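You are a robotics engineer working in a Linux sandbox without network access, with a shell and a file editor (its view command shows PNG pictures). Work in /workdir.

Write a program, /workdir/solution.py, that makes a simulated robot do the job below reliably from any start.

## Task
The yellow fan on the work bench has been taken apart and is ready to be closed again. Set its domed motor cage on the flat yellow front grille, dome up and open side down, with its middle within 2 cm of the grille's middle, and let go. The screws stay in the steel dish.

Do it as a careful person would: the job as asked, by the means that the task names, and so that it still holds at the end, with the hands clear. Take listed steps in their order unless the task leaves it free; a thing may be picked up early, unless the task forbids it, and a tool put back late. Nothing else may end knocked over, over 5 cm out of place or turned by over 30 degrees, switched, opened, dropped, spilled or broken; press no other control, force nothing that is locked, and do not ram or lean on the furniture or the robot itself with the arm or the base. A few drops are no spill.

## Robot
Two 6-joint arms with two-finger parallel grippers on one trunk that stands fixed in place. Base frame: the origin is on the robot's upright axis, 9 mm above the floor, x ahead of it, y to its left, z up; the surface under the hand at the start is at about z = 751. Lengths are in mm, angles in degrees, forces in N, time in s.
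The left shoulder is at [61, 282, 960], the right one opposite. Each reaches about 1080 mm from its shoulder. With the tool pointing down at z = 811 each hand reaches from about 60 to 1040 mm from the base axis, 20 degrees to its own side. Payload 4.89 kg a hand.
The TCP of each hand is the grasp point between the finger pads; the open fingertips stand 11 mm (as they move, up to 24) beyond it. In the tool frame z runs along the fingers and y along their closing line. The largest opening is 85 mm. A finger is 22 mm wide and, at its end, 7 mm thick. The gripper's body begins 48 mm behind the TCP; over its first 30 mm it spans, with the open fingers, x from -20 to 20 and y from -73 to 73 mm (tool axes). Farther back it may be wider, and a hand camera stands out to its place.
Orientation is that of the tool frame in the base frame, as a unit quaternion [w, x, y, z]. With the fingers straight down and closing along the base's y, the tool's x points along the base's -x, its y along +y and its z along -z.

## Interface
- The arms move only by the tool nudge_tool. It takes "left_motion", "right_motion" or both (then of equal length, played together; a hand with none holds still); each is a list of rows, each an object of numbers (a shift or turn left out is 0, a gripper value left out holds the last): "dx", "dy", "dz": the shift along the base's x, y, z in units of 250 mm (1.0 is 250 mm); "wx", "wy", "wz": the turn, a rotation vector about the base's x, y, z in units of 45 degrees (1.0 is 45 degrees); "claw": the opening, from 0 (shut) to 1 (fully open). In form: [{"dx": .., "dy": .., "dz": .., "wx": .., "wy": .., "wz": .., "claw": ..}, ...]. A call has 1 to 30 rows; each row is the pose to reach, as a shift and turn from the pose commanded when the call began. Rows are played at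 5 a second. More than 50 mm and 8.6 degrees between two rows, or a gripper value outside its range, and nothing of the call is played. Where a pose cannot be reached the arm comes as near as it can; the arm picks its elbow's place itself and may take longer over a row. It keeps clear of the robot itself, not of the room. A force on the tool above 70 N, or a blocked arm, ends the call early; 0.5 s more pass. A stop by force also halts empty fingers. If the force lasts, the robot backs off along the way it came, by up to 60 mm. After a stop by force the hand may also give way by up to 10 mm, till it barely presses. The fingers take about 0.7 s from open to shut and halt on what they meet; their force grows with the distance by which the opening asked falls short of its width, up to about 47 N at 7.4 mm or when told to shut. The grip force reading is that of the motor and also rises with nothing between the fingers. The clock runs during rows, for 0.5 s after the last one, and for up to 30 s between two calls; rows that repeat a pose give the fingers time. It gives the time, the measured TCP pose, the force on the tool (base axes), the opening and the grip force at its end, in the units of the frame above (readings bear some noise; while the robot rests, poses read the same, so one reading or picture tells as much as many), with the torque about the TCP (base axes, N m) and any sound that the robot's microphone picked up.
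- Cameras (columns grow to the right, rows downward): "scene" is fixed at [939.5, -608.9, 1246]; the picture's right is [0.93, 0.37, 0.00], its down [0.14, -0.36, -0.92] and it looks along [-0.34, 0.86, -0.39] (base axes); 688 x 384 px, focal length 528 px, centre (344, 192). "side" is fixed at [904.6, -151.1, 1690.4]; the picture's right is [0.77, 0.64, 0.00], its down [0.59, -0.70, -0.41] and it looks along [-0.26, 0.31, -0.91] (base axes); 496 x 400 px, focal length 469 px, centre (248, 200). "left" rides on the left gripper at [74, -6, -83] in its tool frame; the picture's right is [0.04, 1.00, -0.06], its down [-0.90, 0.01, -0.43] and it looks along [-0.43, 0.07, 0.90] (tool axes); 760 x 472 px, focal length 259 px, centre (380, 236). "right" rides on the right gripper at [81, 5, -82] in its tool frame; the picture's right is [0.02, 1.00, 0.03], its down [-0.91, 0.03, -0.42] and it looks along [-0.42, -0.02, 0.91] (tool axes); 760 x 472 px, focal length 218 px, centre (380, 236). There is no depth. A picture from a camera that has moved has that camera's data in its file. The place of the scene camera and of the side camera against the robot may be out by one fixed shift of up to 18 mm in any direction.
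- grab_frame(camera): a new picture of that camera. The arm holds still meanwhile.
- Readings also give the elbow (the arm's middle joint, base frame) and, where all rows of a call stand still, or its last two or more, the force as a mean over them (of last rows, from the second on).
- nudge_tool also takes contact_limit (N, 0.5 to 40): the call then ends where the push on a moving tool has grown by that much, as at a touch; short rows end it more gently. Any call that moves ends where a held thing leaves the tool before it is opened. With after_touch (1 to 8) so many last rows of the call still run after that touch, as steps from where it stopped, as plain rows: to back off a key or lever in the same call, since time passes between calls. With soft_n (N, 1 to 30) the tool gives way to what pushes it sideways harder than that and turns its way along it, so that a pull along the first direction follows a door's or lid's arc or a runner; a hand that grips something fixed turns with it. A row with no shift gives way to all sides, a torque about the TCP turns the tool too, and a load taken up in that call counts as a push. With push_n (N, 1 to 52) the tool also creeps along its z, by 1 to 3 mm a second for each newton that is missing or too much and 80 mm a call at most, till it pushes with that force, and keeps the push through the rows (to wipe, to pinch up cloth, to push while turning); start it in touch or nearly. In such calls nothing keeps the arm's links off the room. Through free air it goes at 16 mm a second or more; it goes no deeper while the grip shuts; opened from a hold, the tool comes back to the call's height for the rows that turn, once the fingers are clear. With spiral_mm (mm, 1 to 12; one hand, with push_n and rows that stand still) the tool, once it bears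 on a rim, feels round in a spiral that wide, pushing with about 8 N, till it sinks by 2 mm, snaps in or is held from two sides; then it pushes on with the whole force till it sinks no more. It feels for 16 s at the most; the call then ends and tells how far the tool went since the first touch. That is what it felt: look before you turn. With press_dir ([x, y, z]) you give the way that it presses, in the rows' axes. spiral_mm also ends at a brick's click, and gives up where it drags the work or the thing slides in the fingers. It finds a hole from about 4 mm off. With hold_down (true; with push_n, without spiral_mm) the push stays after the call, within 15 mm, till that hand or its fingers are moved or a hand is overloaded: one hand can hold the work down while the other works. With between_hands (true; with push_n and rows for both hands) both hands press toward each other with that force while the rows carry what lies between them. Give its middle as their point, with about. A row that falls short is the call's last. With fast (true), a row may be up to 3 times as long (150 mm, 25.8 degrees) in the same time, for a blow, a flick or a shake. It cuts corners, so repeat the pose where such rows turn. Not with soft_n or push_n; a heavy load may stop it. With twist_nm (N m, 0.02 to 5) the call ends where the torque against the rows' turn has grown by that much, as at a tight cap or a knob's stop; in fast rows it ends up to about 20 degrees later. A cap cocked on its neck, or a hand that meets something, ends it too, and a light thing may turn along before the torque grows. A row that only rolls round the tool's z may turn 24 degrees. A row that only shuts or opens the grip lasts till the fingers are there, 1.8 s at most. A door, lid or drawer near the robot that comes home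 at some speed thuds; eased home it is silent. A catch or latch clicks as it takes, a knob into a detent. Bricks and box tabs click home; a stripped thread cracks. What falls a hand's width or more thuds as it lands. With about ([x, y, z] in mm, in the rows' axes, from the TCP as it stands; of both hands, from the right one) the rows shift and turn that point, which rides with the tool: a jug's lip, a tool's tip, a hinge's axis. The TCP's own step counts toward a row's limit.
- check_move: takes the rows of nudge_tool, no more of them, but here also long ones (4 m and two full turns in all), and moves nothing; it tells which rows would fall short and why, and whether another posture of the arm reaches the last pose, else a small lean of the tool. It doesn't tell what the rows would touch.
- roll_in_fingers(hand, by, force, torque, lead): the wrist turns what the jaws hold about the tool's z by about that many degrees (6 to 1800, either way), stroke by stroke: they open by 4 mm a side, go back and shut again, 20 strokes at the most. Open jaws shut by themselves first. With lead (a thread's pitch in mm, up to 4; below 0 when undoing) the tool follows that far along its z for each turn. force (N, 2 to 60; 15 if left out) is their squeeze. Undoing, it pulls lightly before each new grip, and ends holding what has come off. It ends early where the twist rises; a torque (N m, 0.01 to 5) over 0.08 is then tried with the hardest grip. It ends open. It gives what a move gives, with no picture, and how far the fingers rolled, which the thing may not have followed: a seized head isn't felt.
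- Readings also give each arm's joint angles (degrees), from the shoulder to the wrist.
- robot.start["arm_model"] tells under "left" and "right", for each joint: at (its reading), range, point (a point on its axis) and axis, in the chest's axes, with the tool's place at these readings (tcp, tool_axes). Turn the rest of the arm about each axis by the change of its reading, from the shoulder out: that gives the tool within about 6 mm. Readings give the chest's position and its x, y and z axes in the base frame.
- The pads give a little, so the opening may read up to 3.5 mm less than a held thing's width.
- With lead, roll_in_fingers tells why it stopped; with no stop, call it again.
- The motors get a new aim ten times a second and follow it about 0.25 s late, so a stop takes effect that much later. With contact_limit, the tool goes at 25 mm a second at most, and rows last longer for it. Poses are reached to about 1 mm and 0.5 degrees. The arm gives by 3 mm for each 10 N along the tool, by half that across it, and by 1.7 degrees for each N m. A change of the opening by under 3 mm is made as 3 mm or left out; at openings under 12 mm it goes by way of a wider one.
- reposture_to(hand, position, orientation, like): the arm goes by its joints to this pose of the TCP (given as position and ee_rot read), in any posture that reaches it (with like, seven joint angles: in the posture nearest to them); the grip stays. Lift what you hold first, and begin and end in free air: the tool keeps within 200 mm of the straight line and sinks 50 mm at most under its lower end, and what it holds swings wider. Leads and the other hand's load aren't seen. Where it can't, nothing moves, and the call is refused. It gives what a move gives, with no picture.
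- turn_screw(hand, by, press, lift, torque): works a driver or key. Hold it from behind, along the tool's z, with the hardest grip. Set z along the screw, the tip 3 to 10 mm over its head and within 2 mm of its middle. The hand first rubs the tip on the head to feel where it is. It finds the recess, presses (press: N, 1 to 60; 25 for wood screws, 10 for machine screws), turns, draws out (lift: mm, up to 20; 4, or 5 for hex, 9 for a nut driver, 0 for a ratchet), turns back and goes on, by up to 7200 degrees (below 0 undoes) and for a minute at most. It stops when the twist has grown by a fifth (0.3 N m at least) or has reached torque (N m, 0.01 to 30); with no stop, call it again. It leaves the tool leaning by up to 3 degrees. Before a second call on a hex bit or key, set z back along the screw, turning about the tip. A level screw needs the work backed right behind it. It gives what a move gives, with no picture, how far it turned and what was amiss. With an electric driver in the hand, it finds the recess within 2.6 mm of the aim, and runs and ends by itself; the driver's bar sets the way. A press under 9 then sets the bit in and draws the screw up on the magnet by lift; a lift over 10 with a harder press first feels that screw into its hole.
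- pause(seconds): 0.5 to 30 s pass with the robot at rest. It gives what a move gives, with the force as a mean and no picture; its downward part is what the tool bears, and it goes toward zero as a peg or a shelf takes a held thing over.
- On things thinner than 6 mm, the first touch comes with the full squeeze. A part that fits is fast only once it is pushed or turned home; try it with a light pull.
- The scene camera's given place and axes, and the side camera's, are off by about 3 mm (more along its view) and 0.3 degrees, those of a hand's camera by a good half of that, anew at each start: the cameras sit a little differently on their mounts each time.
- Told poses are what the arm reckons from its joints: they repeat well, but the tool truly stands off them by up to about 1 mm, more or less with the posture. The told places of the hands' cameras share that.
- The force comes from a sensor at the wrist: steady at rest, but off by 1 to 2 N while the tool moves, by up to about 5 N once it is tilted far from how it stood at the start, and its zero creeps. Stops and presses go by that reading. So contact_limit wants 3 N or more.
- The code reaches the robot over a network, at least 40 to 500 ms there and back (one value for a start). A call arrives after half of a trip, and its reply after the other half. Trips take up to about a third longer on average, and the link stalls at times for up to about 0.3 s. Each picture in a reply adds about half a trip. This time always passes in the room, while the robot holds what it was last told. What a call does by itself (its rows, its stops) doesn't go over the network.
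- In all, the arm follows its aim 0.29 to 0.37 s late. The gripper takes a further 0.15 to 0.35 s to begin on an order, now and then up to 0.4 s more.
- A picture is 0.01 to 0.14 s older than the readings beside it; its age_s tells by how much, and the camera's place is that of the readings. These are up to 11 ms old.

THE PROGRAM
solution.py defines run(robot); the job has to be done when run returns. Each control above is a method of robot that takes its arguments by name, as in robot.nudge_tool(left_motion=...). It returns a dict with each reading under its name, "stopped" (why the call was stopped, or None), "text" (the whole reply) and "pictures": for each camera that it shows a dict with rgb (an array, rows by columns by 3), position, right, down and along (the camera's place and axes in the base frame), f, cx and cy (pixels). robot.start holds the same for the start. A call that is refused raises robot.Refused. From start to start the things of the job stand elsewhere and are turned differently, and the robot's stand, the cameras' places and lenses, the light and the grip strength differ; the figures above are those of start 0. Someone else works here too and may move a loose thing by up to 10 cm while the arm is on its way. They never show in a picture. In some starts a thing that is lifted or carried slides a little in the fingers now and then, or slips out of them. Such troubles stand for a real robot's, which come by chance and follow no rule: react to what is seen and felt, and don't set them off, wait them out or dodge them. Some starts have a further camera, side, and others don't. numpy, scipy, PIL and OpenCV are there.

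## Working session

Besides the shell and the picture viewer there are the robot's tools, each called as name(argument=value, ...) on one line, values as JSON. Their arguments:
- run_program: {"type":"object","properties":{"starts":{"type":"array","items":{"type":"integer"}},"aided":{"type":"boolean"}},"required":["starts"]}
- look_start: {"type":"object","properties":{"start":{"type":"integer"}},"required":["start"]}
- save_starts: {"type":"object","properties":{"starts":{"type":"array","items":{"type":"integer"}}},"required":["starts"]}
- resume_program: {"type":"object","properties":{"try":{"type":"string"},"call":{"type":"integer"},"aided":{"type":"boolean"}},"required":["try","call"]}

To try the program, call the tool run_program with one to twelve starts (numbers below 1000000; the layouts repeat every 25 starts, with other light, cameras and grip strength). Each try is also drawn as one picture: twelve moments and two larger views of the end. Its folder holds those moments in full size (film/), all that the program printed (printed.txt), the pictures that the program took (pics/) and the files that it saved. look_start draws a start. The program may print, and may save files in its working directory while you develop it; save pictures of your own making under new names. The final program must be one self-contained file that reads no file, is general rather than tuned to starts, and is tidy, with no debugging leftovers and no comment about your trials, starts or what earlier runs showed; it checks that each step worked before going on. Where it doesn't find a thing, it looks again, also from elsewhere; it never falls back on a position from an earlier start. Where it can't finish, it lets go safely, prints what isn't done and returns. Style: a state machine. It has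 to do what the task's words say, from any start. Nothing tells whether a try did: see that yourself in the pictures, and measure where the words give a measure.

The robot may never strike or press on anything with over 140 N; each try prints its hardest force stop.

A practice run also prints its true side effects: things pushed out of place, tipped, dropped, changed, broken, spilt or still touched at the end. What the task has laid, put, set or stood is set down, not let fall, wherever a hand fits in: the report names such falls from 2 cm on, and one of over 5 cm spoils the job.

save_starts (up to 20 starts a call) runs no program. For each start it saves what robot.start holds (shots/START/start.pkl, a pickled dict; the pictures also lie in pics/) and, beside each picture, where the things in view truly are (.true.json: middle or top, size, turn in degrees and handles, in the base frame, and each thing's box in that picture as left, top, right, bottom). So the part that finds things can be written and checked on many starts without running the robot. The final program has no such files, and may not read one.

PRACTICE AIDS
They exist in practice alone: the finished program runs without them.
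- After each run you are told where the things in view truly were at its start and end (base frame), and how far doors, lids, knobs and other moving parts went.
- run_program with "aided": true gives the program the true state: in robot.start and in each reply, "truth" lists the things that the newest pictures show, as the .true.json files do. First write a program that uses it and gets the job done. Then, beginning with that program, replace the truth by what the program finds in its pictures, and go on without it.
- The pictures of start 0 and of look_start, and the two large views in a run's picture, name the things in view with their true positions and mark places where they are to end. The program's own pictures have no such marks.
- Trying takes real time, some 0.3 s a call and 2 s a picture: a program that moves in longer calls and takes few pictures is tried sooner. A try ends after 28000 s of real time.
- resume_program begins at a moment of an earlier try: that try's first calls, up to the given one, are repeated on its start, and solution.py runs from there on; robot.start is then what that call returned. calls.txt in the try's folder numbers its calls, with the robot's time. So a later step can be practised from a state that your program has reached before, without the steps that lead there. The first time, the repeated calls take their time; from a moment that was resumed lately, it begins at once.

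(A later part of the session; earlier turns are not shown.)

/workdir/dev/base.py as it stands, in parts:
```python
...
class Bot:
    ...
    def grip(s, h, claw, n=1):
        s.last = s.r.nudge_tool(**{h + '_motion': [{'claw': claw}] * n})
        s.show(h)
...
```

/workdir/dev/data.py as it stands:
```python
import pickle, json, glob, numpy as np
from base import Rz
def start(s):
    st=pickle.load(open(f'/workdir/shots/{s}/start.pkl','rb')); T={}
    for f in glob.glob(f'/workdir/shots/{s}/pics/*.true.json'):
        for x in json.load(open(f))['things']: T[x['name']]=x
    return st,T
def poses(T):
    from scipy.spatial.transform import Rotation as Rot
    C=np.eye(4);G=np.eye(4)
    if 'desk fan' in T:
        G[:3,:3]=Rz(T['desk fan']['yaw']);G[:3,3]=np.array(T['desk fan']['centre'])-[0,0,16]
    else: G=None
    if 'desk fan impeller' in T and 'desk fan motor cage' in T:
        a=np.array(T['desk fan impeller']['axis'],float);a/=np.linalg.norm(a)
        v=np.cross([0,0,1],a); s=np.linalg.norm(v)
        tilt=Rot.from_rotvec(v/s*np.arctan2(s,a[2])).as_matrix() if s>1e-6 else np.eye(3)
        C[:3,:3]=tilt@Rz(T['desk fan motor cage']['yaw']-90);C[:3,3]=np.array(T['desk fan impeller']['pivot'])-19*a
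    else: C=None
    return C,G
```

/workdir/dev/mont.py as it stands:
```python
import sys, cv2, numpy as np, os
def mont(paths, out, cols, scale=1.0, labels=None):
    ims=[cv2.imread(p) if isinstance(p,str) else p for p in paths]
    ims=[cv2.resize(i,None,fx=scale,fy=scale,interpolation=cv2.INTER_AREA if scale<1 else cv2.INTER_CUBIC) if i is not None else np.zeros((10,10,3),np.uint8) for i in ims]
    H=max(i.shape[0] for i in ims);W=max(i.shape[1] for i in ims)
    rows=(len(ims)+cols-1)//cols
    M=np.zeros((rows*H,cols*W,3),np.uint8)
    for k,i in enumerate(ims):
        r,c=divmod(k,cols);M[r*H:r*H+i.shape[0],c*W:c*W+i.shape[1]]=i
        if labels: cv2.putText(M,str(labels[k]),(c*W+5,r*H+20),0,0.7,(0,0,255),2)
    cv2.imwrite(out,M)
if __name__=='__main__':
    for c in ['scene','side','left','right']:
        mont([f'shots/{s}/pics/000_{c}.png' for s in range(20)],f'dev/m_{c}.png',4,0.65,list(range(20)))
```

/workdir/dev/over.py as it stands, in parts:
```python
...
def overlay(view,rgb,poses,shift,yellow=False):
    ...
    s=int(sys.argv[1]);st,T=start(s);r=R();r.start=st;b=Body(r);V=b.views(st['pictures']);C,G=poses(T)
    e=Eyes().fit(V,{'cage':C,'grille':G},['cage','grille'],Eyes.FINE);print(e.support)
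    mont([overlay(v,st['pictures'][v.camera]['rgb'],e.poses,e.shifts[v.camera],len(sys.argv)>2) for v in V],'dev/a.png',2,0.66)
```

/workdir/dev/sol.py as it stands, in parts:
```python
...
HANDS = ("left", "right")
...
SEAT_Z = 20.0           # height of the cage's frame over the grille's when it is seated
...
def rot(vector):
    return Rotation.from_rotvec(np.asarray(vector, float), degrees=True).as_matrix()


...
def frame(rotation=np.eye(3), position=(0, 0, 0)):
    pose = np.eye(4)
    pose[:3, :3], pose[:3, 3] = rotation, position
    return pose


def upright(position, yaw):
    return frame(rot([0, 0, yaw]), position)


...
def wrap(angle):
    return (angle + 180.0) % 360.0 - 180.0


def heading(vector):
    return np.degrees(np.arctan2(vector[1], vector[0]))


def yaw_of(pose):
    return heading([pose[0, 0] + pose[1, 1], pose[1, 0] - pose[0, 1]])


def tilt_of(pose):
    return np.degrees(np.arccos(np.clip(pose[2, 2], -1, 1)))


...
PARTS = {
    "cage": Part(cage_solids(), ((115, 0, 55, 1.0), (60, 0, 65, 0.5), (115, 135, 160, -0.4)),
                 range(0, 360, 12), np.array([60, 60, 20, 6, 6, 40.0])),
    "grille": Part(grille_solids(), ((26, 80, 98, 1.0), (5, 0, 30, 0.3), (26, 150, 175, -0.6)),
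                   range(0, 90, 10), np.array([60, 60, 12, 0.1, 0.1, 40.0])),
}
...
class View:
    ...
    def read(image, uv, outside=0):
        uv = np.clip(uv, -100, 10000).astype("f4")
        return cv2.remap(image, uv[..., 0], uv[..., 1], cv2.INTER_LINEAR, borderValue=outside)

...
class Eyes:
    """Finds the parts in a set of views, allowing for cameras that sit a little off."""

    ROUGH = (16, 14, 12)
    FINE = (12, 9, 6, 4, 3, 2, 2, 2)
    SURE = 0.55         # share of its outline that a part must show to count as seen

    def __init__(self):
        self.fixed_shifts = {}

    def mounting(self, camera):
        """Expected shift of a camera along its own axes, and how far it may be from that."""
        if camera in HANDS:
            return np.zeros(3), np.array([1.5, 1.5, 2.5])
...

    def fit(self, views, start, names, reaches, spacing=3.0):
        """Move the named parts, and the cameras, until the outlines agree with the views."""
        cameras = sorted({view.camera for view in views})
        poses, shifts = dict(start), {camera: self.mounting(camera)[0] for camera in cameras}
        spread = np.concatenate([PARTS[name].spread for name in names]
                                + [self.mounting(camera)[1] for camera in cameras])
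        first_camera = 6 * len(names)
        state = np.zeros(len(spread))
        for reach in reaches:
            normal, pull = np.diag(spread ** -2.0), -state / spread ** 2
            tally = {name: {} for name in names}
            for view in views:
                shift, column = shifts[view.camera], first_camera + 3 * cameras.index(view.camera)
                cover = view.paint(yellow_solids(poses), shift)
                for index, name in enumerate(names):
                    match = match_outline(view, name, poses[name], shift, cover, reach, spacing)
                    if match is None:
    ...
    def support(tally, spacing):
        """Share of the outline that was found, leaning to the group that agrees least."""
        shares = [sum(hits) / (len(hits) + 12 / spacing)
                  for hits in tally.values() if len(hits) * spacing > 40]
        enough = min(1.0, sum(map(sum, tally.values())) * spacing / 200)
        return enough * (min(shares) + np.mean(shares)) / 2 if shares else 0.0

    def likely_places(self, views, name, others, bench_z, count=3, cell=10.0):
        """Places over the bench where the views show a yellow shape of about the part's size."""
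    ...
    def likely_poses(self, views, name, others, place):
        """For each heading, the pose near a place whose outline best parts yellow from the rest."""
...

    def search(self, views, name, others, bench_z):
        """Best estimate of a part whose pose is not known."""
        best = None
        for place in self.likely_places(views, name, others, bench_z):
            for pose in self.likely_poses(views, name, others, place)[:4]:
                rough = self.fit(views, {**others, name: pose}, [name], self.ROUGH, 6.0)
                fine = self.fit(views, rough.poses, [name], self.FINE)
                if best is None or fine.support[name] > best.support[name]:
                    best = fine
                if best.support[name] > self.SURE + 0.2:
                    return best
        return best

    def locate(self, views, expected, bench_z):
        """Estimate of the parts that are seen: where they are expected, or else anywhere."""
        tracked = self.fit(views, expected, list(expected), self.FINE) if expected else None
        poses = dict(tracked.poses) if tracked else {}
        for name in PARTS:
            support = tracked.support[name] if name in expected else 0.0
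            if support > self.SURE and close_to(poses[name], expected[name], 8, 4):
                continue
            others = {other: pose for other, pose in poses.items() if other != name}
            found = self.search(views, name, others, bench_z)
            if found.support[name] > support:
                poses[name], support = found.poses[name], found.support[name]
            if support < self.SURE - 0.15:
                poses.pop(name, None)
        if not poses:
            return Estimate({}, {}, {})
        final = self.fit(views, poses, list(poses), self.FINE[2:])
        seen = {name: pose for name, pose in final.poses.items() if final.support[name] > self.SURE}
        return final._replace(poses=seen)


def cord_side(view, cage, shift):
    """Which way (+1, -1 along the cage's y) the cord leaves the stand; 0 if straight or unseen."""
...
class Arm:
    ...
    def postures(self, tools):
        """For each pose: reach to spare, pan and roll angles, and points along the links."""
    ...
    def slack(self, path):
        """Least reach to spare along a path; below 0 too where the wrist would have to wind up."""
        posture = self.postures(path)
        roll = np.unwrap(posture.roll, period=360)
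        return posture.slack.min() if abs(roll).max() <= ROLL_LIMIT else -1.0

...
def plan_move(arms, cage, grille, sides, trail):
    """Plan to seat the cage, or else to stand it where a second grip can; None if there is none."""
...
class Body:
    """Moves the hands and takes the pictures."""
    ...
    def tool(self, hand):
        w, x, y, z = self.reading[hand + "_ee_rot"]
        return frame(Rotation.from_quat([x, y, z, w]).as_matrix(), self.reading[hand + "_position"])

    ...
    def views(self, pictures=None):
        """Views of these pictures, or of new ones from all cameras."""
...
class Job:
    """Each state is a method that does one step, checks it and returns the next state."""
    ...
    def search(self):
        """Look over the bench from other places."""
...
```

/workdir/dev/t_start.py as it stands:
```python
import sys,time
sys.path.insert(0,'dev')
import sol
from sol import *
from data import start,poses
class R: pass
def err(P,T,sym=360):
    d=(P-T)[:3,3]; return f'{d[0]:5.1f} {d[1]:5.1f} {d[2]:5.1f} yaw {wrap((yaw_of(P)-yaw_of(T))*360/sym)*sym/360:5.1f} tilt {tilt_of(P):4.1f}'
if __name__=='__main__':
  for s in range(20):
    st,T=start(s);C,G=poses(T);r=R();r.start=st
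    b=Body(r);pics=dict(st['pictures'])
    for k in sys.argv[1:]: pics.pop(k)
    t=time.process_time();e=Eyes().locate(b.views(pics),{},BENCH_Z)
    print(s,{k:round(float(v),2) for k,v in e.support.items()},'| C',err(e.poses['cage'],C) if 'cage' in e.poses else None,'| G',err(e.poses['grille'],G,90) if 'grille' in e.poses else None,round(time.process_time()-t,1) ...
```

View /workdir/dev/a.png

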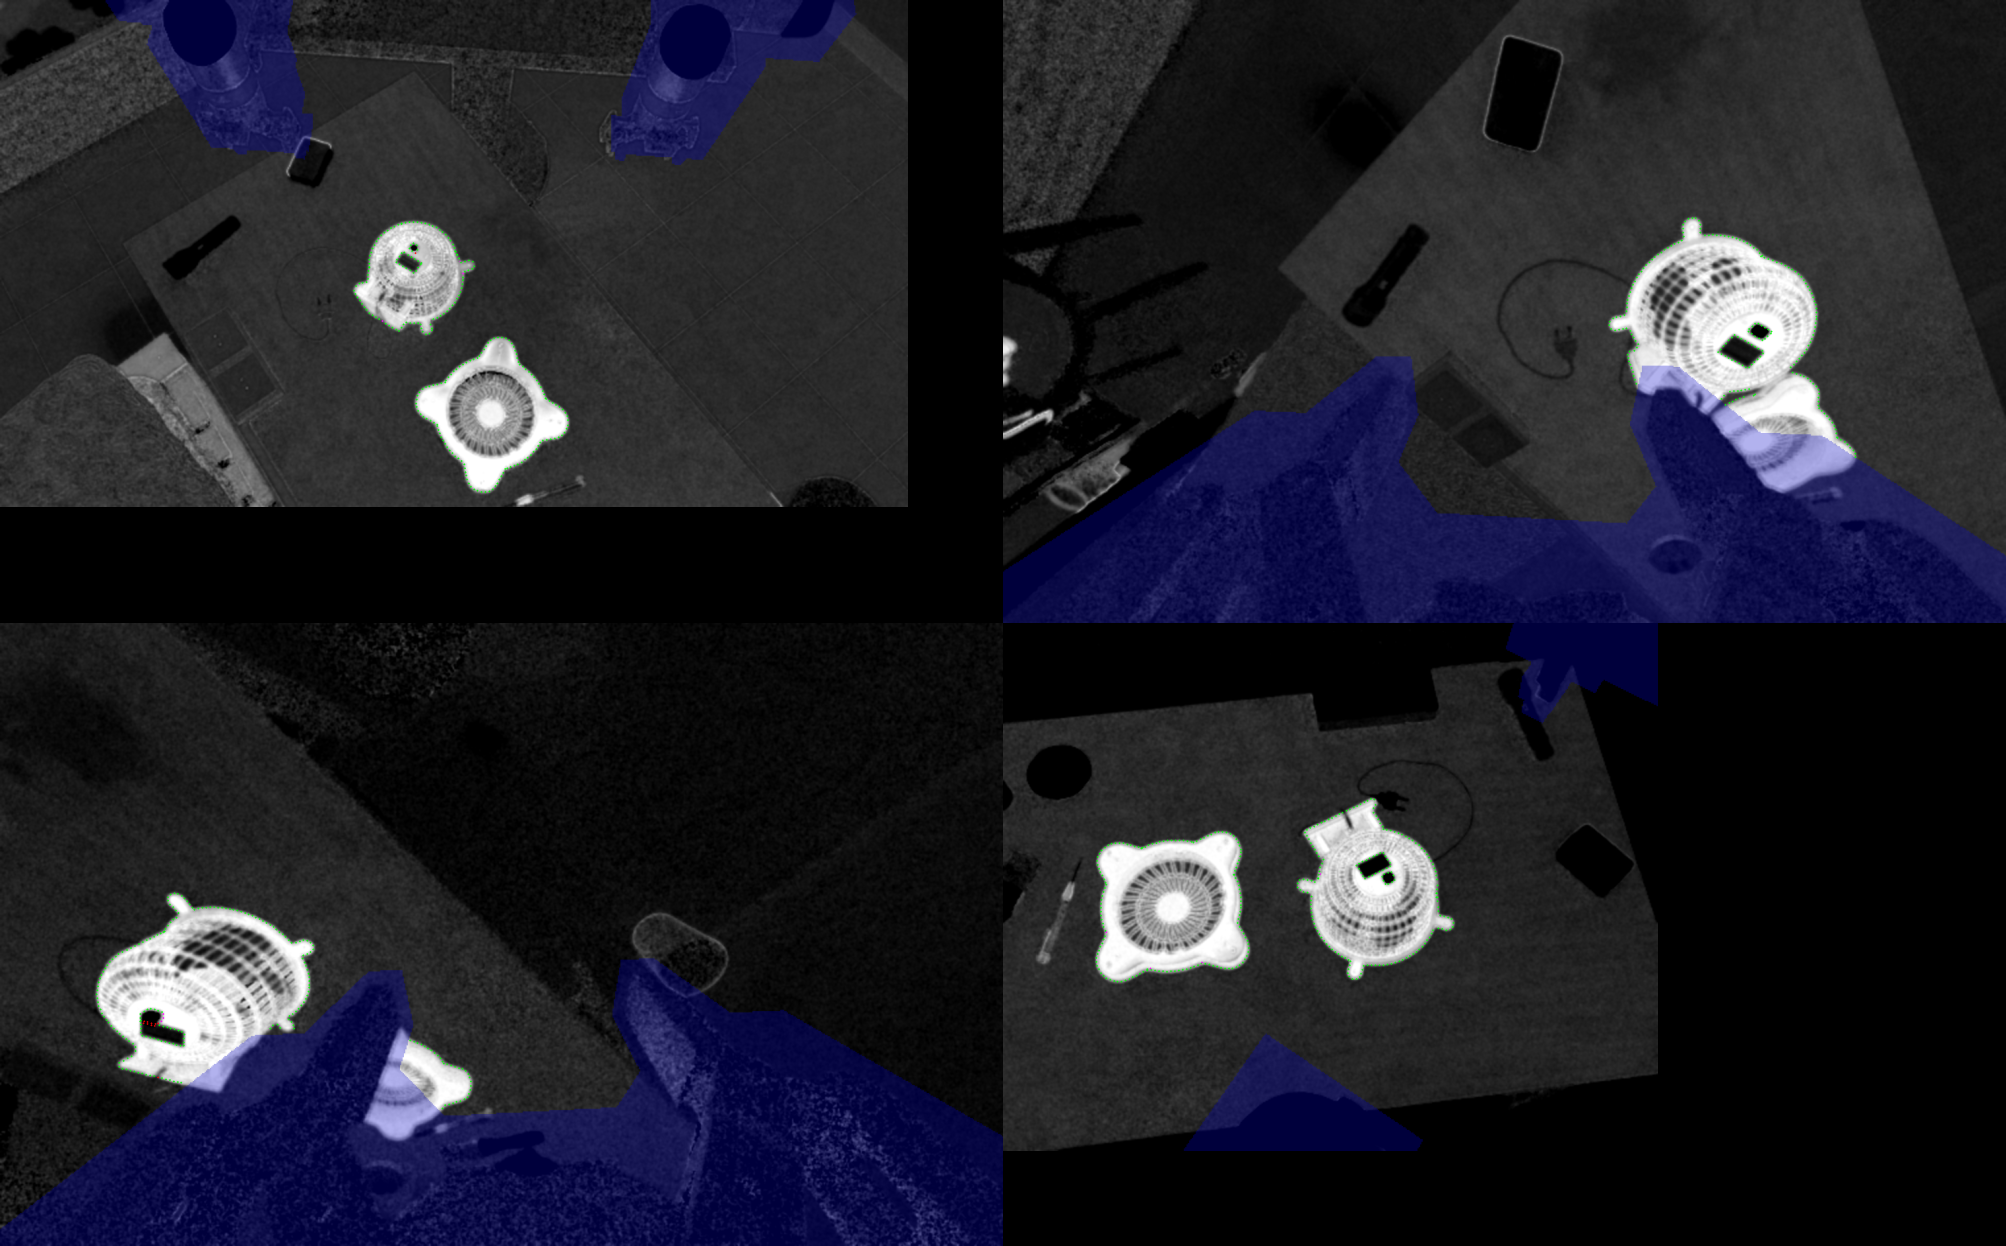

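```bash
cd /workdir && export OMP_NUM_THREADS=1 OPENBLAS_NUM_THREADS=1 && python - <<'E'
s=open('dev/sol.py').read()
s=s.replace('''                rough = self.fit(views, {**others, name: pose}, [name], self.ROUGH, 6.0)
                fine = self.fit(views, rough.poses, [name], self.FINE)
                if best is None or fine.support[name] > best.support[name]:
                    best = fine
''','''                guess = self.fit(views, {**others, name: pose}, [name])
                if best is None or guess.support[name] > best.support[name]:
                    best = guess
''')
s=s.replace('''    ROUGH = (16, 14, 12)
    FINE = (12, 9, 6, 4, 3, 2, 2, 2)
''','''    REACHES = (15, 13, 11, 9, 6, 4, 3, 2, 2, 2)     # how far edges are sought in each round of a fit
''')
s=s.replace("def fit(self, views, start, names, reaches, spacing=3.0):","def fit(self, views, start, names, spacing=3.0):")
s=s.replace("for reach in reaches:","for reach in self.REACHES:")
s=s.replace("self.fit(views, expected, list(expected), self.FINE)","self.fit(views, expected, list(expected))")
s=s.replace("self.fit(views, poses, list(poses), self.FINE[2:])","self.fit(views, poses, list(poses))")
open('dev/sol.py','w').write(s)
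E
sed -i 's/,Eyes.FINE)/)/' dev/over.py
(python dev/t_start.py > dev/o1.txt &  python dev/t_start.py side > dev/o2.txt; wait); cut -c1-45 dev/o1.txt | paste - <(cut -c1-45 dev/o2.txt)
cat > dev/t_log.py <<'E'
import sys,time,pickle
sys.path.insert(0,'dev')
from sol import *
from data import start,poses
from t_start import err,R
from over import overlay
from mont import mont
st,T=start(0);r=R();r.start=st;b=Body(r)
L=pickle.load(open('runs/003_start0/log.pkl','rb'))
ims=[]
for i,e in enumerate(L):
    if e['cam']=='left' and i+1<len(L) and L[i+1]['cam']=='scene':
        b.reading=e['read'];pics={'left':e['pic'],'scene':L[i+1]['pic']}
        TT={t['name']:t for t in L[i+1]['truth']};C,G=poses(TT)
        V=b.views(pics)
        for exp in ({},{'cage':C@upright((3,-2,2),2),'grille':G@upright((2,2,-2),1)}):
            t=time.process_time();E=Eyes().locate(V,exp,751)
            print(i,{k:round(float(v),2) for k,v in E.support.items()},'| C',err(E.poses['cage'],C) if 'cage' in E.poses else None,'| G',err(E.poses['grille'],G,90) if 'grille' in E.poses else None,round(time.process_time()-t,1),flush=True)
        print('    cord',cord_side(V[0],E.poses['cage'],E.shifts['left']))
        for h in HANDS:
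            P=b.arms[h].postures(b.tool(h));print('   ',h,P.slack.round(),P.pan.round(1),P.roll.round(1),b.reading[h+'_joint angles'],b.reading[h+'_elbow'],P.skeleton[0,2].round())
        ims.append(overlay(V[0],e['pic']['rgb'],E.poses,E.shifts['left']))
mont(ims,'dev/a.png',3,0.45)
E
python dev/t_log.py
```

```text
0 {'cage': 0.92, 'grille': 0.92} | C   0.6  -	0 {'cage': 0.92, 'grille': 0.91} | C   0.8  -
1 {'cage': 0.86, 'grille': 0.88} | C  -0.0  -	1 {'cage': 0.82, 'grille': 0.89} | C   0.1  -
2 {'cage': 0.85, 'grille': 0.96} | C   1.1   	2 {'cage': 0.82, 'grille': 0.95} | C   1.0  -
3 {'cage': 0.87, 'grille': 0.93} | C  -1.1  -	3 {'cage': 0.86, 'grille': 0.92} | C  -0.9  -
4 {'cage': 0.85, 'grille': 0.91} | C  -3.7   	4 {'cage': 0.84, 'grille': 0.88} | C  -3.5   
5 {'cage': 0.89, 'grille': 0.94} | C   0.7   	5 {'cage': 0.86, 'grille': 0.92} | C   0.6   
6 {'cage': 0.93, 'grille': 0.96} | C  -0.1  -	6 {'cage': 0.92, 'grille': 0.96} | C   0.2  -
7 {'cage': 0.88, 'grille': 0.93} | C   0.7  -	7 {'cage': 0.87, 'grille': 0.89} | C   0.8  -
8 {'cage': 0.92, 'grille': 0.94} | C  -0.4  -	8 {'cage': 0.94, 'grille': 0.95} | C  -0.5  -
9 {'cage': 0.91, 'grille': 0.94} | C   0.8   	9 {'cage': 0.92, 'grille': 0.93} | C   0.7   
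10 {'cage': 0.91, 'grille': 0.97} | C  -1.3  	10 {'cage': 0.89, 'grille': 0.95} | C  -1.3  
11 {'cage': 0.88, 'grille': 0.93} | C   0.3  	11 {'cage': 0.85, 'grille': 0.91} | C   0.3  
12 {'cage': 0.88, 'grille': 0.94} | C   0.9  	12 {'cage': 0.88, 'grille': 0.9} | C   1.2  -
13 {'cage': 0.93, 'grille': 0.94} | C  -2.2  	13 {'cage': 0.93, 'grille': 0.92} | C  -2.0  
14 {'cage': 0.92, 'grille': 0.95} | C  -0.6  	14 {'cage': 0.93, 'grille': 0.93} | C  -0.4  
15 {'cage': 0.95, 'grille': 0.94} | C   1.6  	15 {'cage': 0.94, 'grille': 0.94} | C   1.7  
16 {'cage': 0.92, 'grille': 0.96} | C   1.1  	16 {'cage': 0.91, 'grille': 0.95} | C   1.2  
17 {'cage': 0.92, 'grille': 0.93} | C  -0.6  	17 {'cage': 0.92, 'grille': 0.92} | C  -0.8  
18 {'cage': 0.8, 'grille': 0.94} | C   1.8  -	18 {'cage': 0.82, 'grille': 0.93} | C   1.8  
19 {'cage': 0.91, 'grille': 0.94} | C   0.6  	19 {'cage': 0.9, 'grille': 0.88} | C   0.9  -
1 {'cage': 0.91, 'grille': 0.85} | C   2.2  -0.5  -0.3 yaw   0.3 tilt  0.3 | G   0.3  -0.1   1.5 yaw   1.1 tilt  0.1 0.4
1 {'cage': 0.91, 'grille': 0.85} | C   2.1  -0.5  -0.2 yaw   0.3 tilt  0.3 | G   0.2  -0.1   1.6 yaw   1.1 tilt  0.1 0.1
    cord 1
    left [242.] [-34.3] [2.8] [34.3, 32.0, 0.0, 90.6, 142.8, 91.5, 2.9] [241.8, 286.9, 1319.9] [ 246.  293. 1320.]
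    right [332.] [-18.7] [48.8] [-18.6, -12.5, 0.0, 107.3, 94.6, 89.9, -48.7] [-24.9, -384.0, 1375.1] [ -28. -390. 1375.]
3 {'cage': 0.88, 'grille': 0.87} | C   2.9  -0.4  -0.1 yaw  -0.0 tilt  0.6 | G   1.5  -0.8   4.3 yaw  -0.1 tilt  0.1 0.4
3 {'cage': 0.88, 'grille': 0.87} | C   3.0  -0.4  -0.2 yaw  -0.0 tilt  0.6 | G   1.5  -0.7   4.1 yaw  -0.0 tilt  0.1 0.2
    cord 0
    left [233.] [-34.1] [2.8] [34.1, 38.7, 0.0, 88.8, 147.3, 91.1, 2.8] [276.0, 265.1, 1291.8] [ 280.  271. 1292.]
    right [332.] [-18.7] [48.8] [-18.6, -12.5, 0.0, 107.3, 94.6, 89.9, -48.7] [-24.9, -384.0, 1375.1] [ -28. -390. 1375.]
5 {'cage': 0.87, 'grille': 0.87} | C   2.9  -0.6  -0.3 yaw  -0.4 tilt  0.3 | G   1.7  -1.3   4.4 yaw  -0.1 tilt  0.1 0.4
5 {'cage': 0.86, 'grille': 0.87} | C   2.9  -0.6  -0.3 yaw  -0.4 tilt  0.3 | G   1.7  -1.2   4.3 yaw  -0.0 tilt  0.1 0.1
    cord 0
    left [233.] [-34.2] [3.4] [34.2, 38.7, 0.0, 88.7, 147.2, 91.2, 3.5] [276.0, 265.1, 1291.8] [ 280.  271. 1292.]
    right [332.] [-18.7] [48.8] [-18.6, -12.5, 0.0, 107.3, 94.6, 89.9, -48.7] [-24.9, -384.0, 1375.1] [ -28. -390. 1375.]
8 {'grille': 0.56} | C None | G   1.7  -3.9   0.5 yaw  -0.1 tilt  0.1 1.8
8 {'cage': 0.8, 'grille': 0.87} | C   2.9  -0.6  -0.2 yaw  -0.2 tilt  0.5 | G   3.0  -3.6   6.4 yaw  -0.0 tilt  0.1 0.2
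    cord 0
    left [224.] [-34.2] [3.] [34.2, 34.8, 0.0, 87.1, 142.0, 91.3, 3.0] [257.1, 277.9, 1308.7] [ 261.  284. 1309.]
    right [332.] [-18.6] [48.8] [-18.6, -12.5, 0.0, 107.3, 94.6, 89.9, -48.7] [-24.9, -384.0, 1375.1] [ -27. -391. 1375.]
11 {'grille': 0.54} | C None | G None 1.9
11 {'cage': 0.75, 'grille': 0.91} | C   1.5  -1.5  -0.1 yaw  -0.5 tilt  0.7 | G   0.8  -1.6  -1.3 yaw  -0.6 tilt  0.0 0.1
    cord 0
    left [131.] [-6.7] [-29.6] [6.8, 46.3, 0.0, 65.9, 129.6, 79.9, -29.6] [364.1, 377.1, 1254.0] [ 365.  384. 1254.]
    right [332.] [-18.6] [48.8] [-18.6, -12.5, 0.0, 107.3, 94.6, 89.9, -48.7] [-24.9, -384.0, 1375.1] [ -27. -391. 1375.]
20 {'grille': 0.48} | C None | G None 1.8
20 {'cage': 0.9, 'grille': 0.88} | C   0.5  -0.4  -0.7 yaw  -0.1 tilt  0.3 | G  -0.0  -1.5  -0.9 yaw  -0.6 tilt  0.0 0.1
    cord 1
    left [142.] [-5.8] [-30.8] [5.8, 41.7, 0.0, 68.6, 127.0, 79.4, -30.8] [340.0, 384.9, 1277.8] [ 341.  391. 1277.]
    right [332.] [-18.6] [48.8] [-18.6, -12.5, 0.0, 107.3, 94.6, 89.9, -48.7] [-24.9, -384.0, 1375.1] [ -27. -391. 1375.]
22 {'cage': 0.9, 'grille': 0.86} | C   0.8  -0.4   0.0 yaw  -0.6 tilt  0.2 | G   0.4  -1.2  -0.3 yaw  -0.4 tilt  0.0 1.2
22 {'cage': 0.9, 'grille': 0.87} | C   0.8  -0.4   0.0 yaw  -0.6 tilt  0.2 | G   0.4  -1.2  -0.3 yaw  -0.5 tilt  0.0 0.1
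    cord 0
    left [76.] [-4.9] [5.2] [4.9, 42.9, 0.0, 49.9, 93.0, 89.9, 5.3] [347.0, 388.1, 1271.8] [ 348.  395. 1272.]
    right [332.] [-18.6] [48.8] [-18.6, -12.5, 0.0, 107.3, 94.6, 89.9, -48.7] [-24.9, -384.0, 1375.1] [ -27. -391. 1375.]
```

View /workdir/dev/a.png

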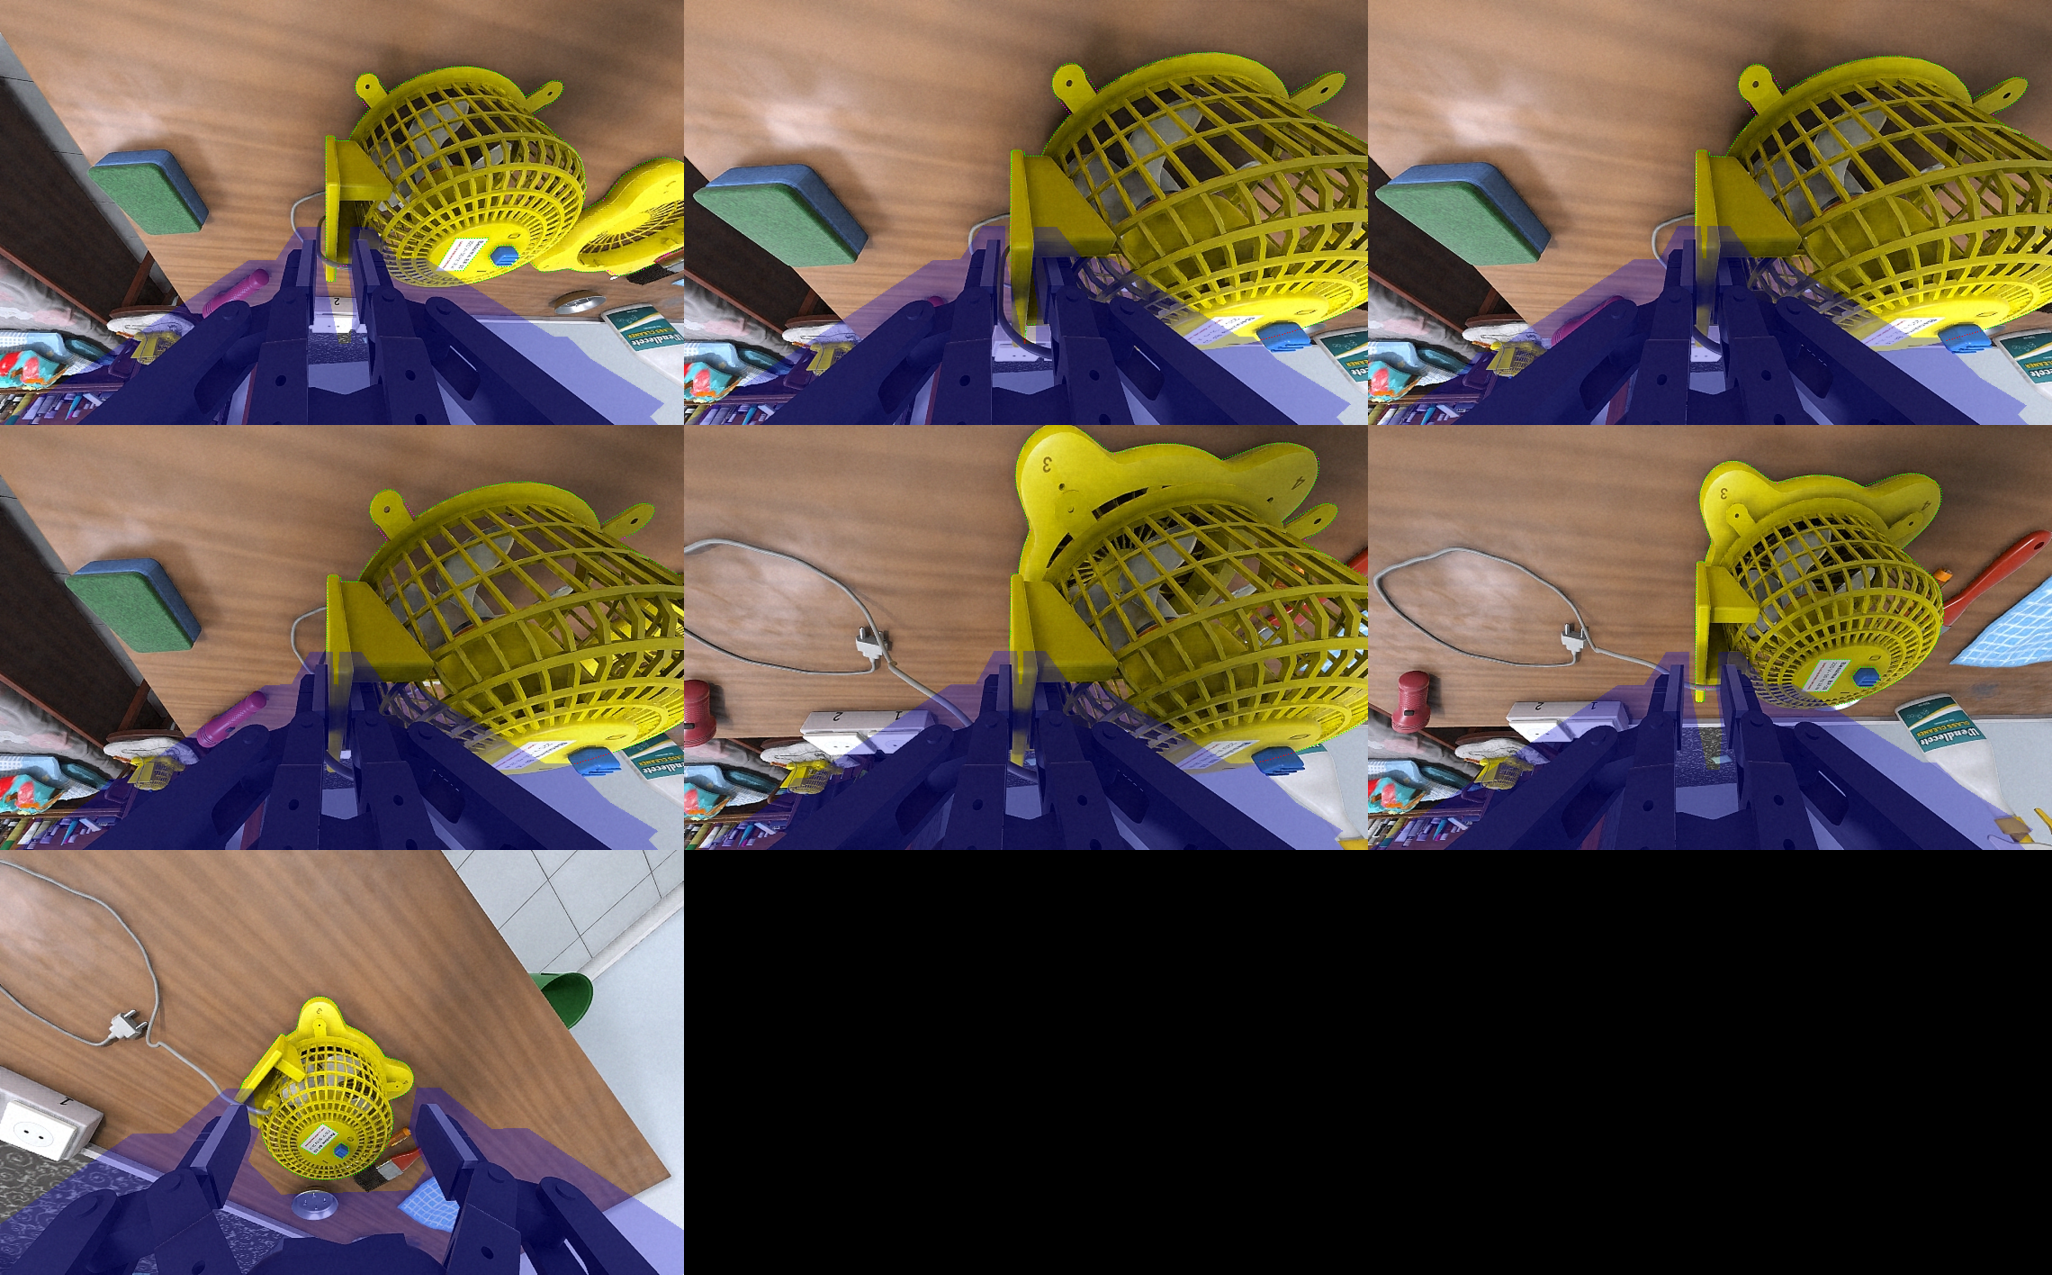

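```bash
cd /workdir && export OMP_NUM_THREADS=1 OPENBLAS_NUM_THREADS=1 && python - <<'E'
s=open('dev/sol.py').read()
old=s[s.index("    def search(self, views"):s.index("    def locate(self")]
new='''    def search(self, views, name, others, places):
        """Best estimate of a part that is near one of these places."""
        best = None
        for place in places:
            for pose in self.likely_poses(views, name, others, place)[:3]:
                guess = self.fit(views, {**others, name: pose}, [name])
                if best is None or guess.support[name] > best.support[name]:
                    best = guess
                if best.support[name] > self.SURE + 0.2:
                    return best
        return best

'''
s=s.replace(old,new)
s=s.replace('''            found = self.search(views, name, others, bench_z)
''','''            places = [expected[name][:3, 3]] if name in expected else []
            for place in self.likely_places(views, name, others, bench_z):
                places += [place, place + [0, 0, SEAT_Z]] if name == "cage" else [place]
            found = self.search(views, name, others, places)
''')
open('dev/sol.py','w').write(s)
E
python dev/t_log.py | grep -v '^   '
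cat > dev/t_plan.py <<'E'
import sys,time
sys.path.insert(0,'dev')
from sol import *
from data import start,poses
from t_start import err,R
rng=np.random.default_rng(0)
def d(p):
    if p is None: return 'NONE'
    lean=np.degrees(np.arccos(-p.grip[2,2]));flip=int(np.sign(p.grip[1,0]*p.side))
    return f'{p.hand:5s} side {p.side:2d} lean {lean:2.0f} flip {flip:2d} turn {p.turn:4.0f} goalyaw {wrap(yaw_of(p.goal)):4.0f} cost {p.cost:.1f} {"" if p.on_grille else "TWO"}'
if __name__=='__main__':
  for s in range(20):
    st,T=start(s);C,G=poses(T);r=R();r.start=st;b=Body(r);V=b.views(st['pictures'])
    trail=heading((C-G)[:3,3])
    print(s,C[:3,3],round(yaw_of(C)),G[:3,3],round(yaw_of(G)),'trail',round(trail),'cord',[(v.camera,cord_side(v,C,np.zeros(3))) for v in V if v.camera in HANDS])
    for sides in ([1],[-1]):
        t=time.process_time();p=plan_move(b.arms,C,G,sides,trail);print('     ',d(p),round(time.process_time()-t,1))
E
python dev/t_plan.py; python -c "
import pickle;st=pickle.load(open('shots/0/start.pkl','rb'));print(st['arm_model']['left']['range'],st['arm_model']['right']['range'])"
```

```text
1 {'cage': 0.91, 'grille': 0.85} | C   2.2  -0.5  -0.3 yaw   0.3 tilt  0.3 | G   0.3  -0.1   1.5 yaw   1.1 tilt  0.1 0.4
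1 {'cage': 0.91, 'grille': 0.85} | C   2.1  -0.5  -0.2 yaw   0.3 tilt  0.3 | G   0.2  -0.1   1.6 yaw   1.1 tilt  0.1 0.2
3 {'cage': 0.88, 'grille': 0.87} | C   2.9  -0.4  -0.1 yaw  -0.0 tilt  0.6 | G   1.5  -0.8   4.3 yaw  -0.1 tilt  0.1 0.4
3 {'cage': 0.88, 'grille': 0.87} | C   3.0  -0.4  -0.2 yaw  -0.0 tilt  0.6 | G   1.5  -0.7   4.1 yaw  -0.0 tilt  0.1 0.1
5 {'cage': 0.87, 'grille': 0.87} | C   2.9  -0.6  -0.3 yaw  -0.4 tilt  0.3 | G   1.7  -1.3   4.4 yaw  -0.1 tilt  0.1 0.4
5 {'cage': 0.86, 'grille': 0.87} | C   2.9  -0.6  -0.3 yaw  -0.4 tilt  0.3 | G   1.7  -1.2   4.3 yaw  -0.0 tilt  0.1 0.1
8 {'grille': 0.56} | C None | G   1.7  -3.9   0.5 yaw  -0.1 tilt  0.1 2.5
8 {'cage': 0.8, 'grille': 0.87} | C   2.9  -0.6  -0.3 yaw  -0.2 tilt  0.5 | G   3.1  -3.3   6.2 yaw  -0.0 tilt  0.1 0.2
11 {'grille': 0.54} | C None | G None 2.6
11 {'cage': 0.75, 'grille': 0.91} | C   1.5  -1.5  -0.1 yaw  -0.5 tilt  0.7 | G   0.8  -1.6  -1.3 yaw  -0.6 tilt  0.0 0.1
20 {'cage': 0.9, 'grille': 0.88} | C   0.5  -0.4  -0.7 yaw  -0.1 tilt  0.3 | G  -0.0  -1.5  -0.9 yaw  -0.6 tilt  0.0 2.1
20 {'cage': 0.9, 'grille': 0.88} | C   0.5  -0.4  -0.7 yaw  -0.1 tilt  0.3 | G  -0.0  -1.5  -0.9 yaw  -0.6 tilt  0.0 0.1
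22 {'cage': 0.9, 'grille': 0.86} | C   0.8  -0.4   0.0 yaw  -0.6 tilt  0.2 | G   0.4  -1.2  -0.3 yaw  -0.5 tilt  0.0 1.7
22 {'cage': 0.9, 'grille': 0.87} | C   0.8  -0.4   0.0 yaw  -0.6 tilt  0.2 | G   0.4  -1.2  -0.3 yaw  -0.5 tilt  0.0 0.1
0 [677. -28. 751.] -121 [947. 219. 751.] -128 trail -138 cord [('right', 1), ('left', 0)]
      left  side  1 lean  0 flip -1 turn  -27 goalyaw -148 cost 3.7  0.0
      left  side -1 lean 20 flip  1 turn   -7 goalyaw -128 cost 0.2  0.0
1 [750.   9. 768.] -44 [939. 169. 768.] -129 trail -140 cord [('right', 0), ('left', -1)]
      right side  1 lean  0 flip -1 turn  -96 goalyaw -140 cost 2.6 TWO 0.1
      left  side -1 lean 20 flip  1 turn  -85 goalyaw -129 cost 2.8  0.0
2 [ 668. -137.  754.] 146 [908.  86. 754.] -135 trail -137 cord [('right', 1), ('left', 0)]
      right side  1 lean 20 flip  1 turn   39 goalyaw -175 cost 3.1  0.0
      left  side -1 lean 20 flip  1 turn   79 goalyaw -135 cost 0.8  0.0
3 [711. -93. 758.] -15 [923.  62. 758.] -133 trail -144 cord [('right', 1), ('left', 0)]
      right side  1 lean 10 flip  1 turn  192 goalyaw  177 cost 5.5  0.0
      right side -1 lean 20 flip  1 turn -118 goalyaw -133 cost 1.1  0.0
4 [686.  24. 753.] -83 [913. 191. 753.] -129 trail -144 cord [('right', 1), ('left', 1)]
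      left  side  1 lean  0 flip -1 turn  -46 goalyaw -129 cost 2.6  0.0
      left  side -1 lean 20 flip  1 turn  -46 goalyaw -129 cost 0.6  0.0
5 [752.  -9. 756.] -58 [976. 136. 756.] -133 trail -147 cord [('right', 1), ('left', 0)]
      right side  1 lean  0 flip -1 turn  -89 goalyaw -147 cost 2.1 TWO 0.1
      left  side -1 lean 20 flip  1 turn  -75 goalyaw -133 cost 1.2  0.0
6 [ 659. -104.  756.] 56 [942.  68. 756.] -139 trail -149 cord [('right', 0), ('left', 0)]
      right side  1 lean 20 flip  1 turn  125 goalyaw -179 cost 3.8  0.1
      right side -1 lean 30 flip  1 turn -195 goalyaw -139 cost 3.6  0.0
7 [ 568. -173.  753.] 32 [943.  56. 753.] -141 trail -149 cord [('right', 0), ('left', -1)]
      right side  1 lean 20 flip  1 turn  147 goalyaw  179 cost 3.8  0.1
      right side -1 lean 30 flip  1 turn -173 goalyaw -141 cost 3.3  0.1
8 [720. -12. 762.] 135 [913. 193. 762.] -130 trail -133 cord [('right', 1), ('left', 1)]
      left  side  1 lean  0 flip -1 turn   95 goalyaw -130 cost 2.9  0.1
      left  side -1 lean 20 flip  1 turn   95 goalyaw -130 cost 0.9  0.0
9 [ 638. -121.  763.] -10 [937. 110. 763.] -131 trail -142 cord [('right', 1), ('left', -1)]
      right side  1 lean 30 flip  1 turn  189 goalyaw  179 cost 4.9  0.1
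      right side -1 lean 30 flip  1 turn -121 goalyaw -131 cost 3.0  0.0
10 [696. -99. 752.] -28 [945.  65. 752.] -140 trail -147 cord [('right', 0), ('left', 0)]
      right side  1 lean 20 flip -1 turn -142 goalyaw -170 cost 5.6  0.0
      right side -1 lean 30 flip  1 turn -112 goalyaw -140 cost 3.0  0.0
11 [535. 404. 766.] 13 [611. 639. 766.] -94 trail -108 cord [('right', 1), ('left', 0)]
      left  side  1 lean 20 flip -1 turn -107 goalyaw  -94 cost 1.6  0.0
      left  side -1 lean 20 flip  1 turn -107 goalyaw  -94 cost 1.1  0.0
12 [ 751. -100.  751.] -100 [971.  65. 751.] -137 trail -143 cord [('right', 1), ('left', 1)]
      right side  1 lean 20 flip  1 turn  -87 goalyaw  173 cost 5.1  0.0
      left  side -1 lean 20 flip  1 turn  -37 goalyaw -137 cost 0.4  0.0
13 [ 627. -241.  763.] 145 [964. -43. 763.] -142 trail -150 cord [('right', 1), ('left', 1)]
      right side  1 lean 20 flip  1 turn   43 goalyaw -172 cost 2.8  0.0
      right side -1 lean 20 flip  1 turn   73 goalyaw -142 cost 0.7  0.0
14 [ 692. -206.  768.] -122 [959.  22. 768.] -136 trail -140 cord [('right', 1), ('left', 1)]
      right side  1 lean 20 flip  1 turn  -64 goalyaw  174 cost 3.7  0.0
      left  side -1 lean 20 flip  1 turn  -14 goalyaw -136 cost 0.2  0.0
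15 [ 699. -211.  770.] -173 [972. -35. 770.] -141 trail -147 cord [('right', 1), ('left', 0)]
      right side  1 lean 20 flip  1 turn   -8 goalyaw  179 cost 2.7  0.0
      right side -1 lean 20 flip  1 turn   32 goalyaw -141 cost 0.9  0.0
16 [ 659. -133.  755.] -159 [950.  82. 755.] -134 trail -144 cord [('right', 1), ('left', 1)]
      right side  1 lean 30 flip  1 turn  -15 goalyaw -174 cost 3.4  0.0
      left  side -1 lean 20 flip  1 turn   25 goalyaw -134 cost 0.4  0.0
17 [ 704. -102.  764.] -135 [966. 128. 764.] -132 trail -139 cord [('right', 0), ('left', 1)]
      left  side  1 lean  0 flip -1 turn  -47 goalyaw  178 cost 5.5  0.0
      left  side -1 lean 20 flip  1 turn    3 goalyaw -132 cost 0.1  0.0
18 [ 641. -209.  758.] 146 [947. 109. 758.] -131 trail -134 cord [('right', 1), ('left', 1)]
      right side  1 lean 30 flip  1 turn   33 goalyaw  179 cost 4.1  0.1
      left  side -1 lean 20 flip  1 turn   83 goalyaw -131 cost 0.8  0.1
19 [ 607. -231.  765.] -144 [929. -25. 765.] -139 trail -147 cord [('right', 1), ('left', 1)]
      right side  1 lean  0 flip  1 turn    5 goalyaw -139 cost 1.9  0.0
      left  side -1 lean 20 flip  1 turn    5 goalyaw -139 cost 0.2  0.0
[[-170.0, 170.0], [-95.0, 112.0], [0.0, 0.0], [2.0, 164.0], [-66.0, 273.0], [-170.0, 170.0], [-175.0, 175.0]] [[-170.0, 170.0], [-95.0, 112.0], [0.0, 0.0], [2.0, 164.0], [-66.0, 273.0], [-170.0, 170.0], [-175.0, 175.0]]
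```

```bash
cd /workdir && cat > dev/wrap.py <<'E'


# ---- dev logging ----
import pickle as _pk, time as _tm
_LOG = []
def _true(T):
    C = G = None
    if 'desk fan' in T: G = upright(np.array(T['desk fan']['centre']) - [0, 0, 16], T['desk fan']['yaw'])
    if 'desk fan impeller' in T and 'desk fan motor cage' in T:
        a = np.array(T['desk fan impeller']['axis'], float); a /= np.linalg.norm(a)
        v = np.cross([0, 0, 1], a); s = np.linalg.norm(v)
        tilt = rot(v / s * np.degrees(np.arctan2(s, a[2]))) if s > 1e-6 else np.eye(3)
        C = frame(tilt @ rot([0, 0, T['desk fan motor cage']['yaw'] - 90]), np.array(T['desk fan impeller']['pivot']) - 19 * a)
    return dict(cage=C, grille=G)
def _p(P): return f'({P[0,3]:.1f} {P[1,3]:.1f} {P[2,3]:.1f} yaw {yaw_of(P):.1f} tilt {tilt_of(P):.1f})'
class _Spy:
    def __init__(s, r): s.r = r; s.start = r.start; s.Refused = r.Refused; s.T = {}; s.pics = {}; s.n = 0; s.note(r.start)
    def note(s, x):
        for t in x.get('truth') or []: s.T[t['name']] = t
        s.pics.update(x.get('pictures') or {})
    def __getattr__(s, k):
        def f(**kw):
            x = getattr(s.r, k)(**kw); s.note(x); s.n += 1
            if k in ('nudge_tool', 'pause'):
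                hs = [h for h in HANDS if h + '_motion' in kw] or ([_J[0].plan.hand] if _J[0].plan else [])
                for h in hs:
                    print(f"      #{s.n} {k[:5]} t={x['clock']} {h} n={len(kw.get(h+'_motion',[]))} p={x[h+'_position']} F={x[h+'_wrist_force']} T={x[h+'_torque']} w={x[h+'_grip_width']} roll={x[h+'_joint angles'][6]}", x['stopped'] or '', x.get('sound') or '')
            return x
        return f
_J = []
_look = Job.look
def _look2(self, pictures=None):
    r = self.body.robot; exp = dict(self.poses); t = _tm.process_time(); r.T = r.T if pictures else {}
    seen = _look(self, pictures); T = _true(r.T)
    for n in PARTS:
        P = self.estimate.poses.get(n)
        print(f'      see {n}', _p(P) if P is not None else None, round(float(self.estimate.support.get(n, 0)), 2),
              '' if T[n] is None or P is None else f'err {np.round((P - T[n])[:3, 3], 1)} {wrap(4*(yaw_of(P) - yaw_of(T[n])))/4:.1f} true tilt {tilt_of(T[n]):.1f}', f'cpu {_tm.process_time()-t:.1f}')
    if 'desk fan plug' in r.T: print('      plug', r.T['desk fan plug']['centre'])
    pics = {c: {**p, 'rgb': cv2.imencode('.jpg', np.asarray(p['rgb'])[..., ::-1], [1, 97, 7, 0x111111])[1]} for c, p in r.pics.items()}
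    _LOG.append(dict(n=r.n, pics=pics, read={k: v for k, v in self.body.reading.items() if k not in ('pictures', 'truth', 'text')}, expected=exp, est=dict(self.estimate._asdict()), truth=dict(r.T), bench=self.bench_z, fixed=dict(self.eyes.fixed_shifts)))
    return seen
Job.look = _look2
_pm = plan_move
def plan_move(arms, cage, grille, sides, *a):
    p = _pm(arms, cage, grille, sides, *a)
    print('      plan', sides, p and f'{p.hand} side {p.side} lean {np.degrees(np.arccos(-p.grip[2,2])):.0f} flip {int(np.sign(p.grip[1,0]*p.side))} turn {p.turn:.0f} goalyaw {wrap(yaw_of(p.goal)):.0f} cost {p.cost:.1f} on_grille {p.on_grille}')
    return p
def run(robot):
    j = Job(_Spy(robot)); _J[:] = [j]
    try: j.run()
    finally: _pk.dump(dict(start={k: v for k, v in robot.start.items() if k not in ('pictures', 'truth')}, log=_LOG), open('log.pkl', 'wb'))
E
cat dev/sol.py dev/wrap.py > solution.py; df -h /workdir | tail -1
```

```text
/dev/vda        252G  1.6G   80G   2% /
```

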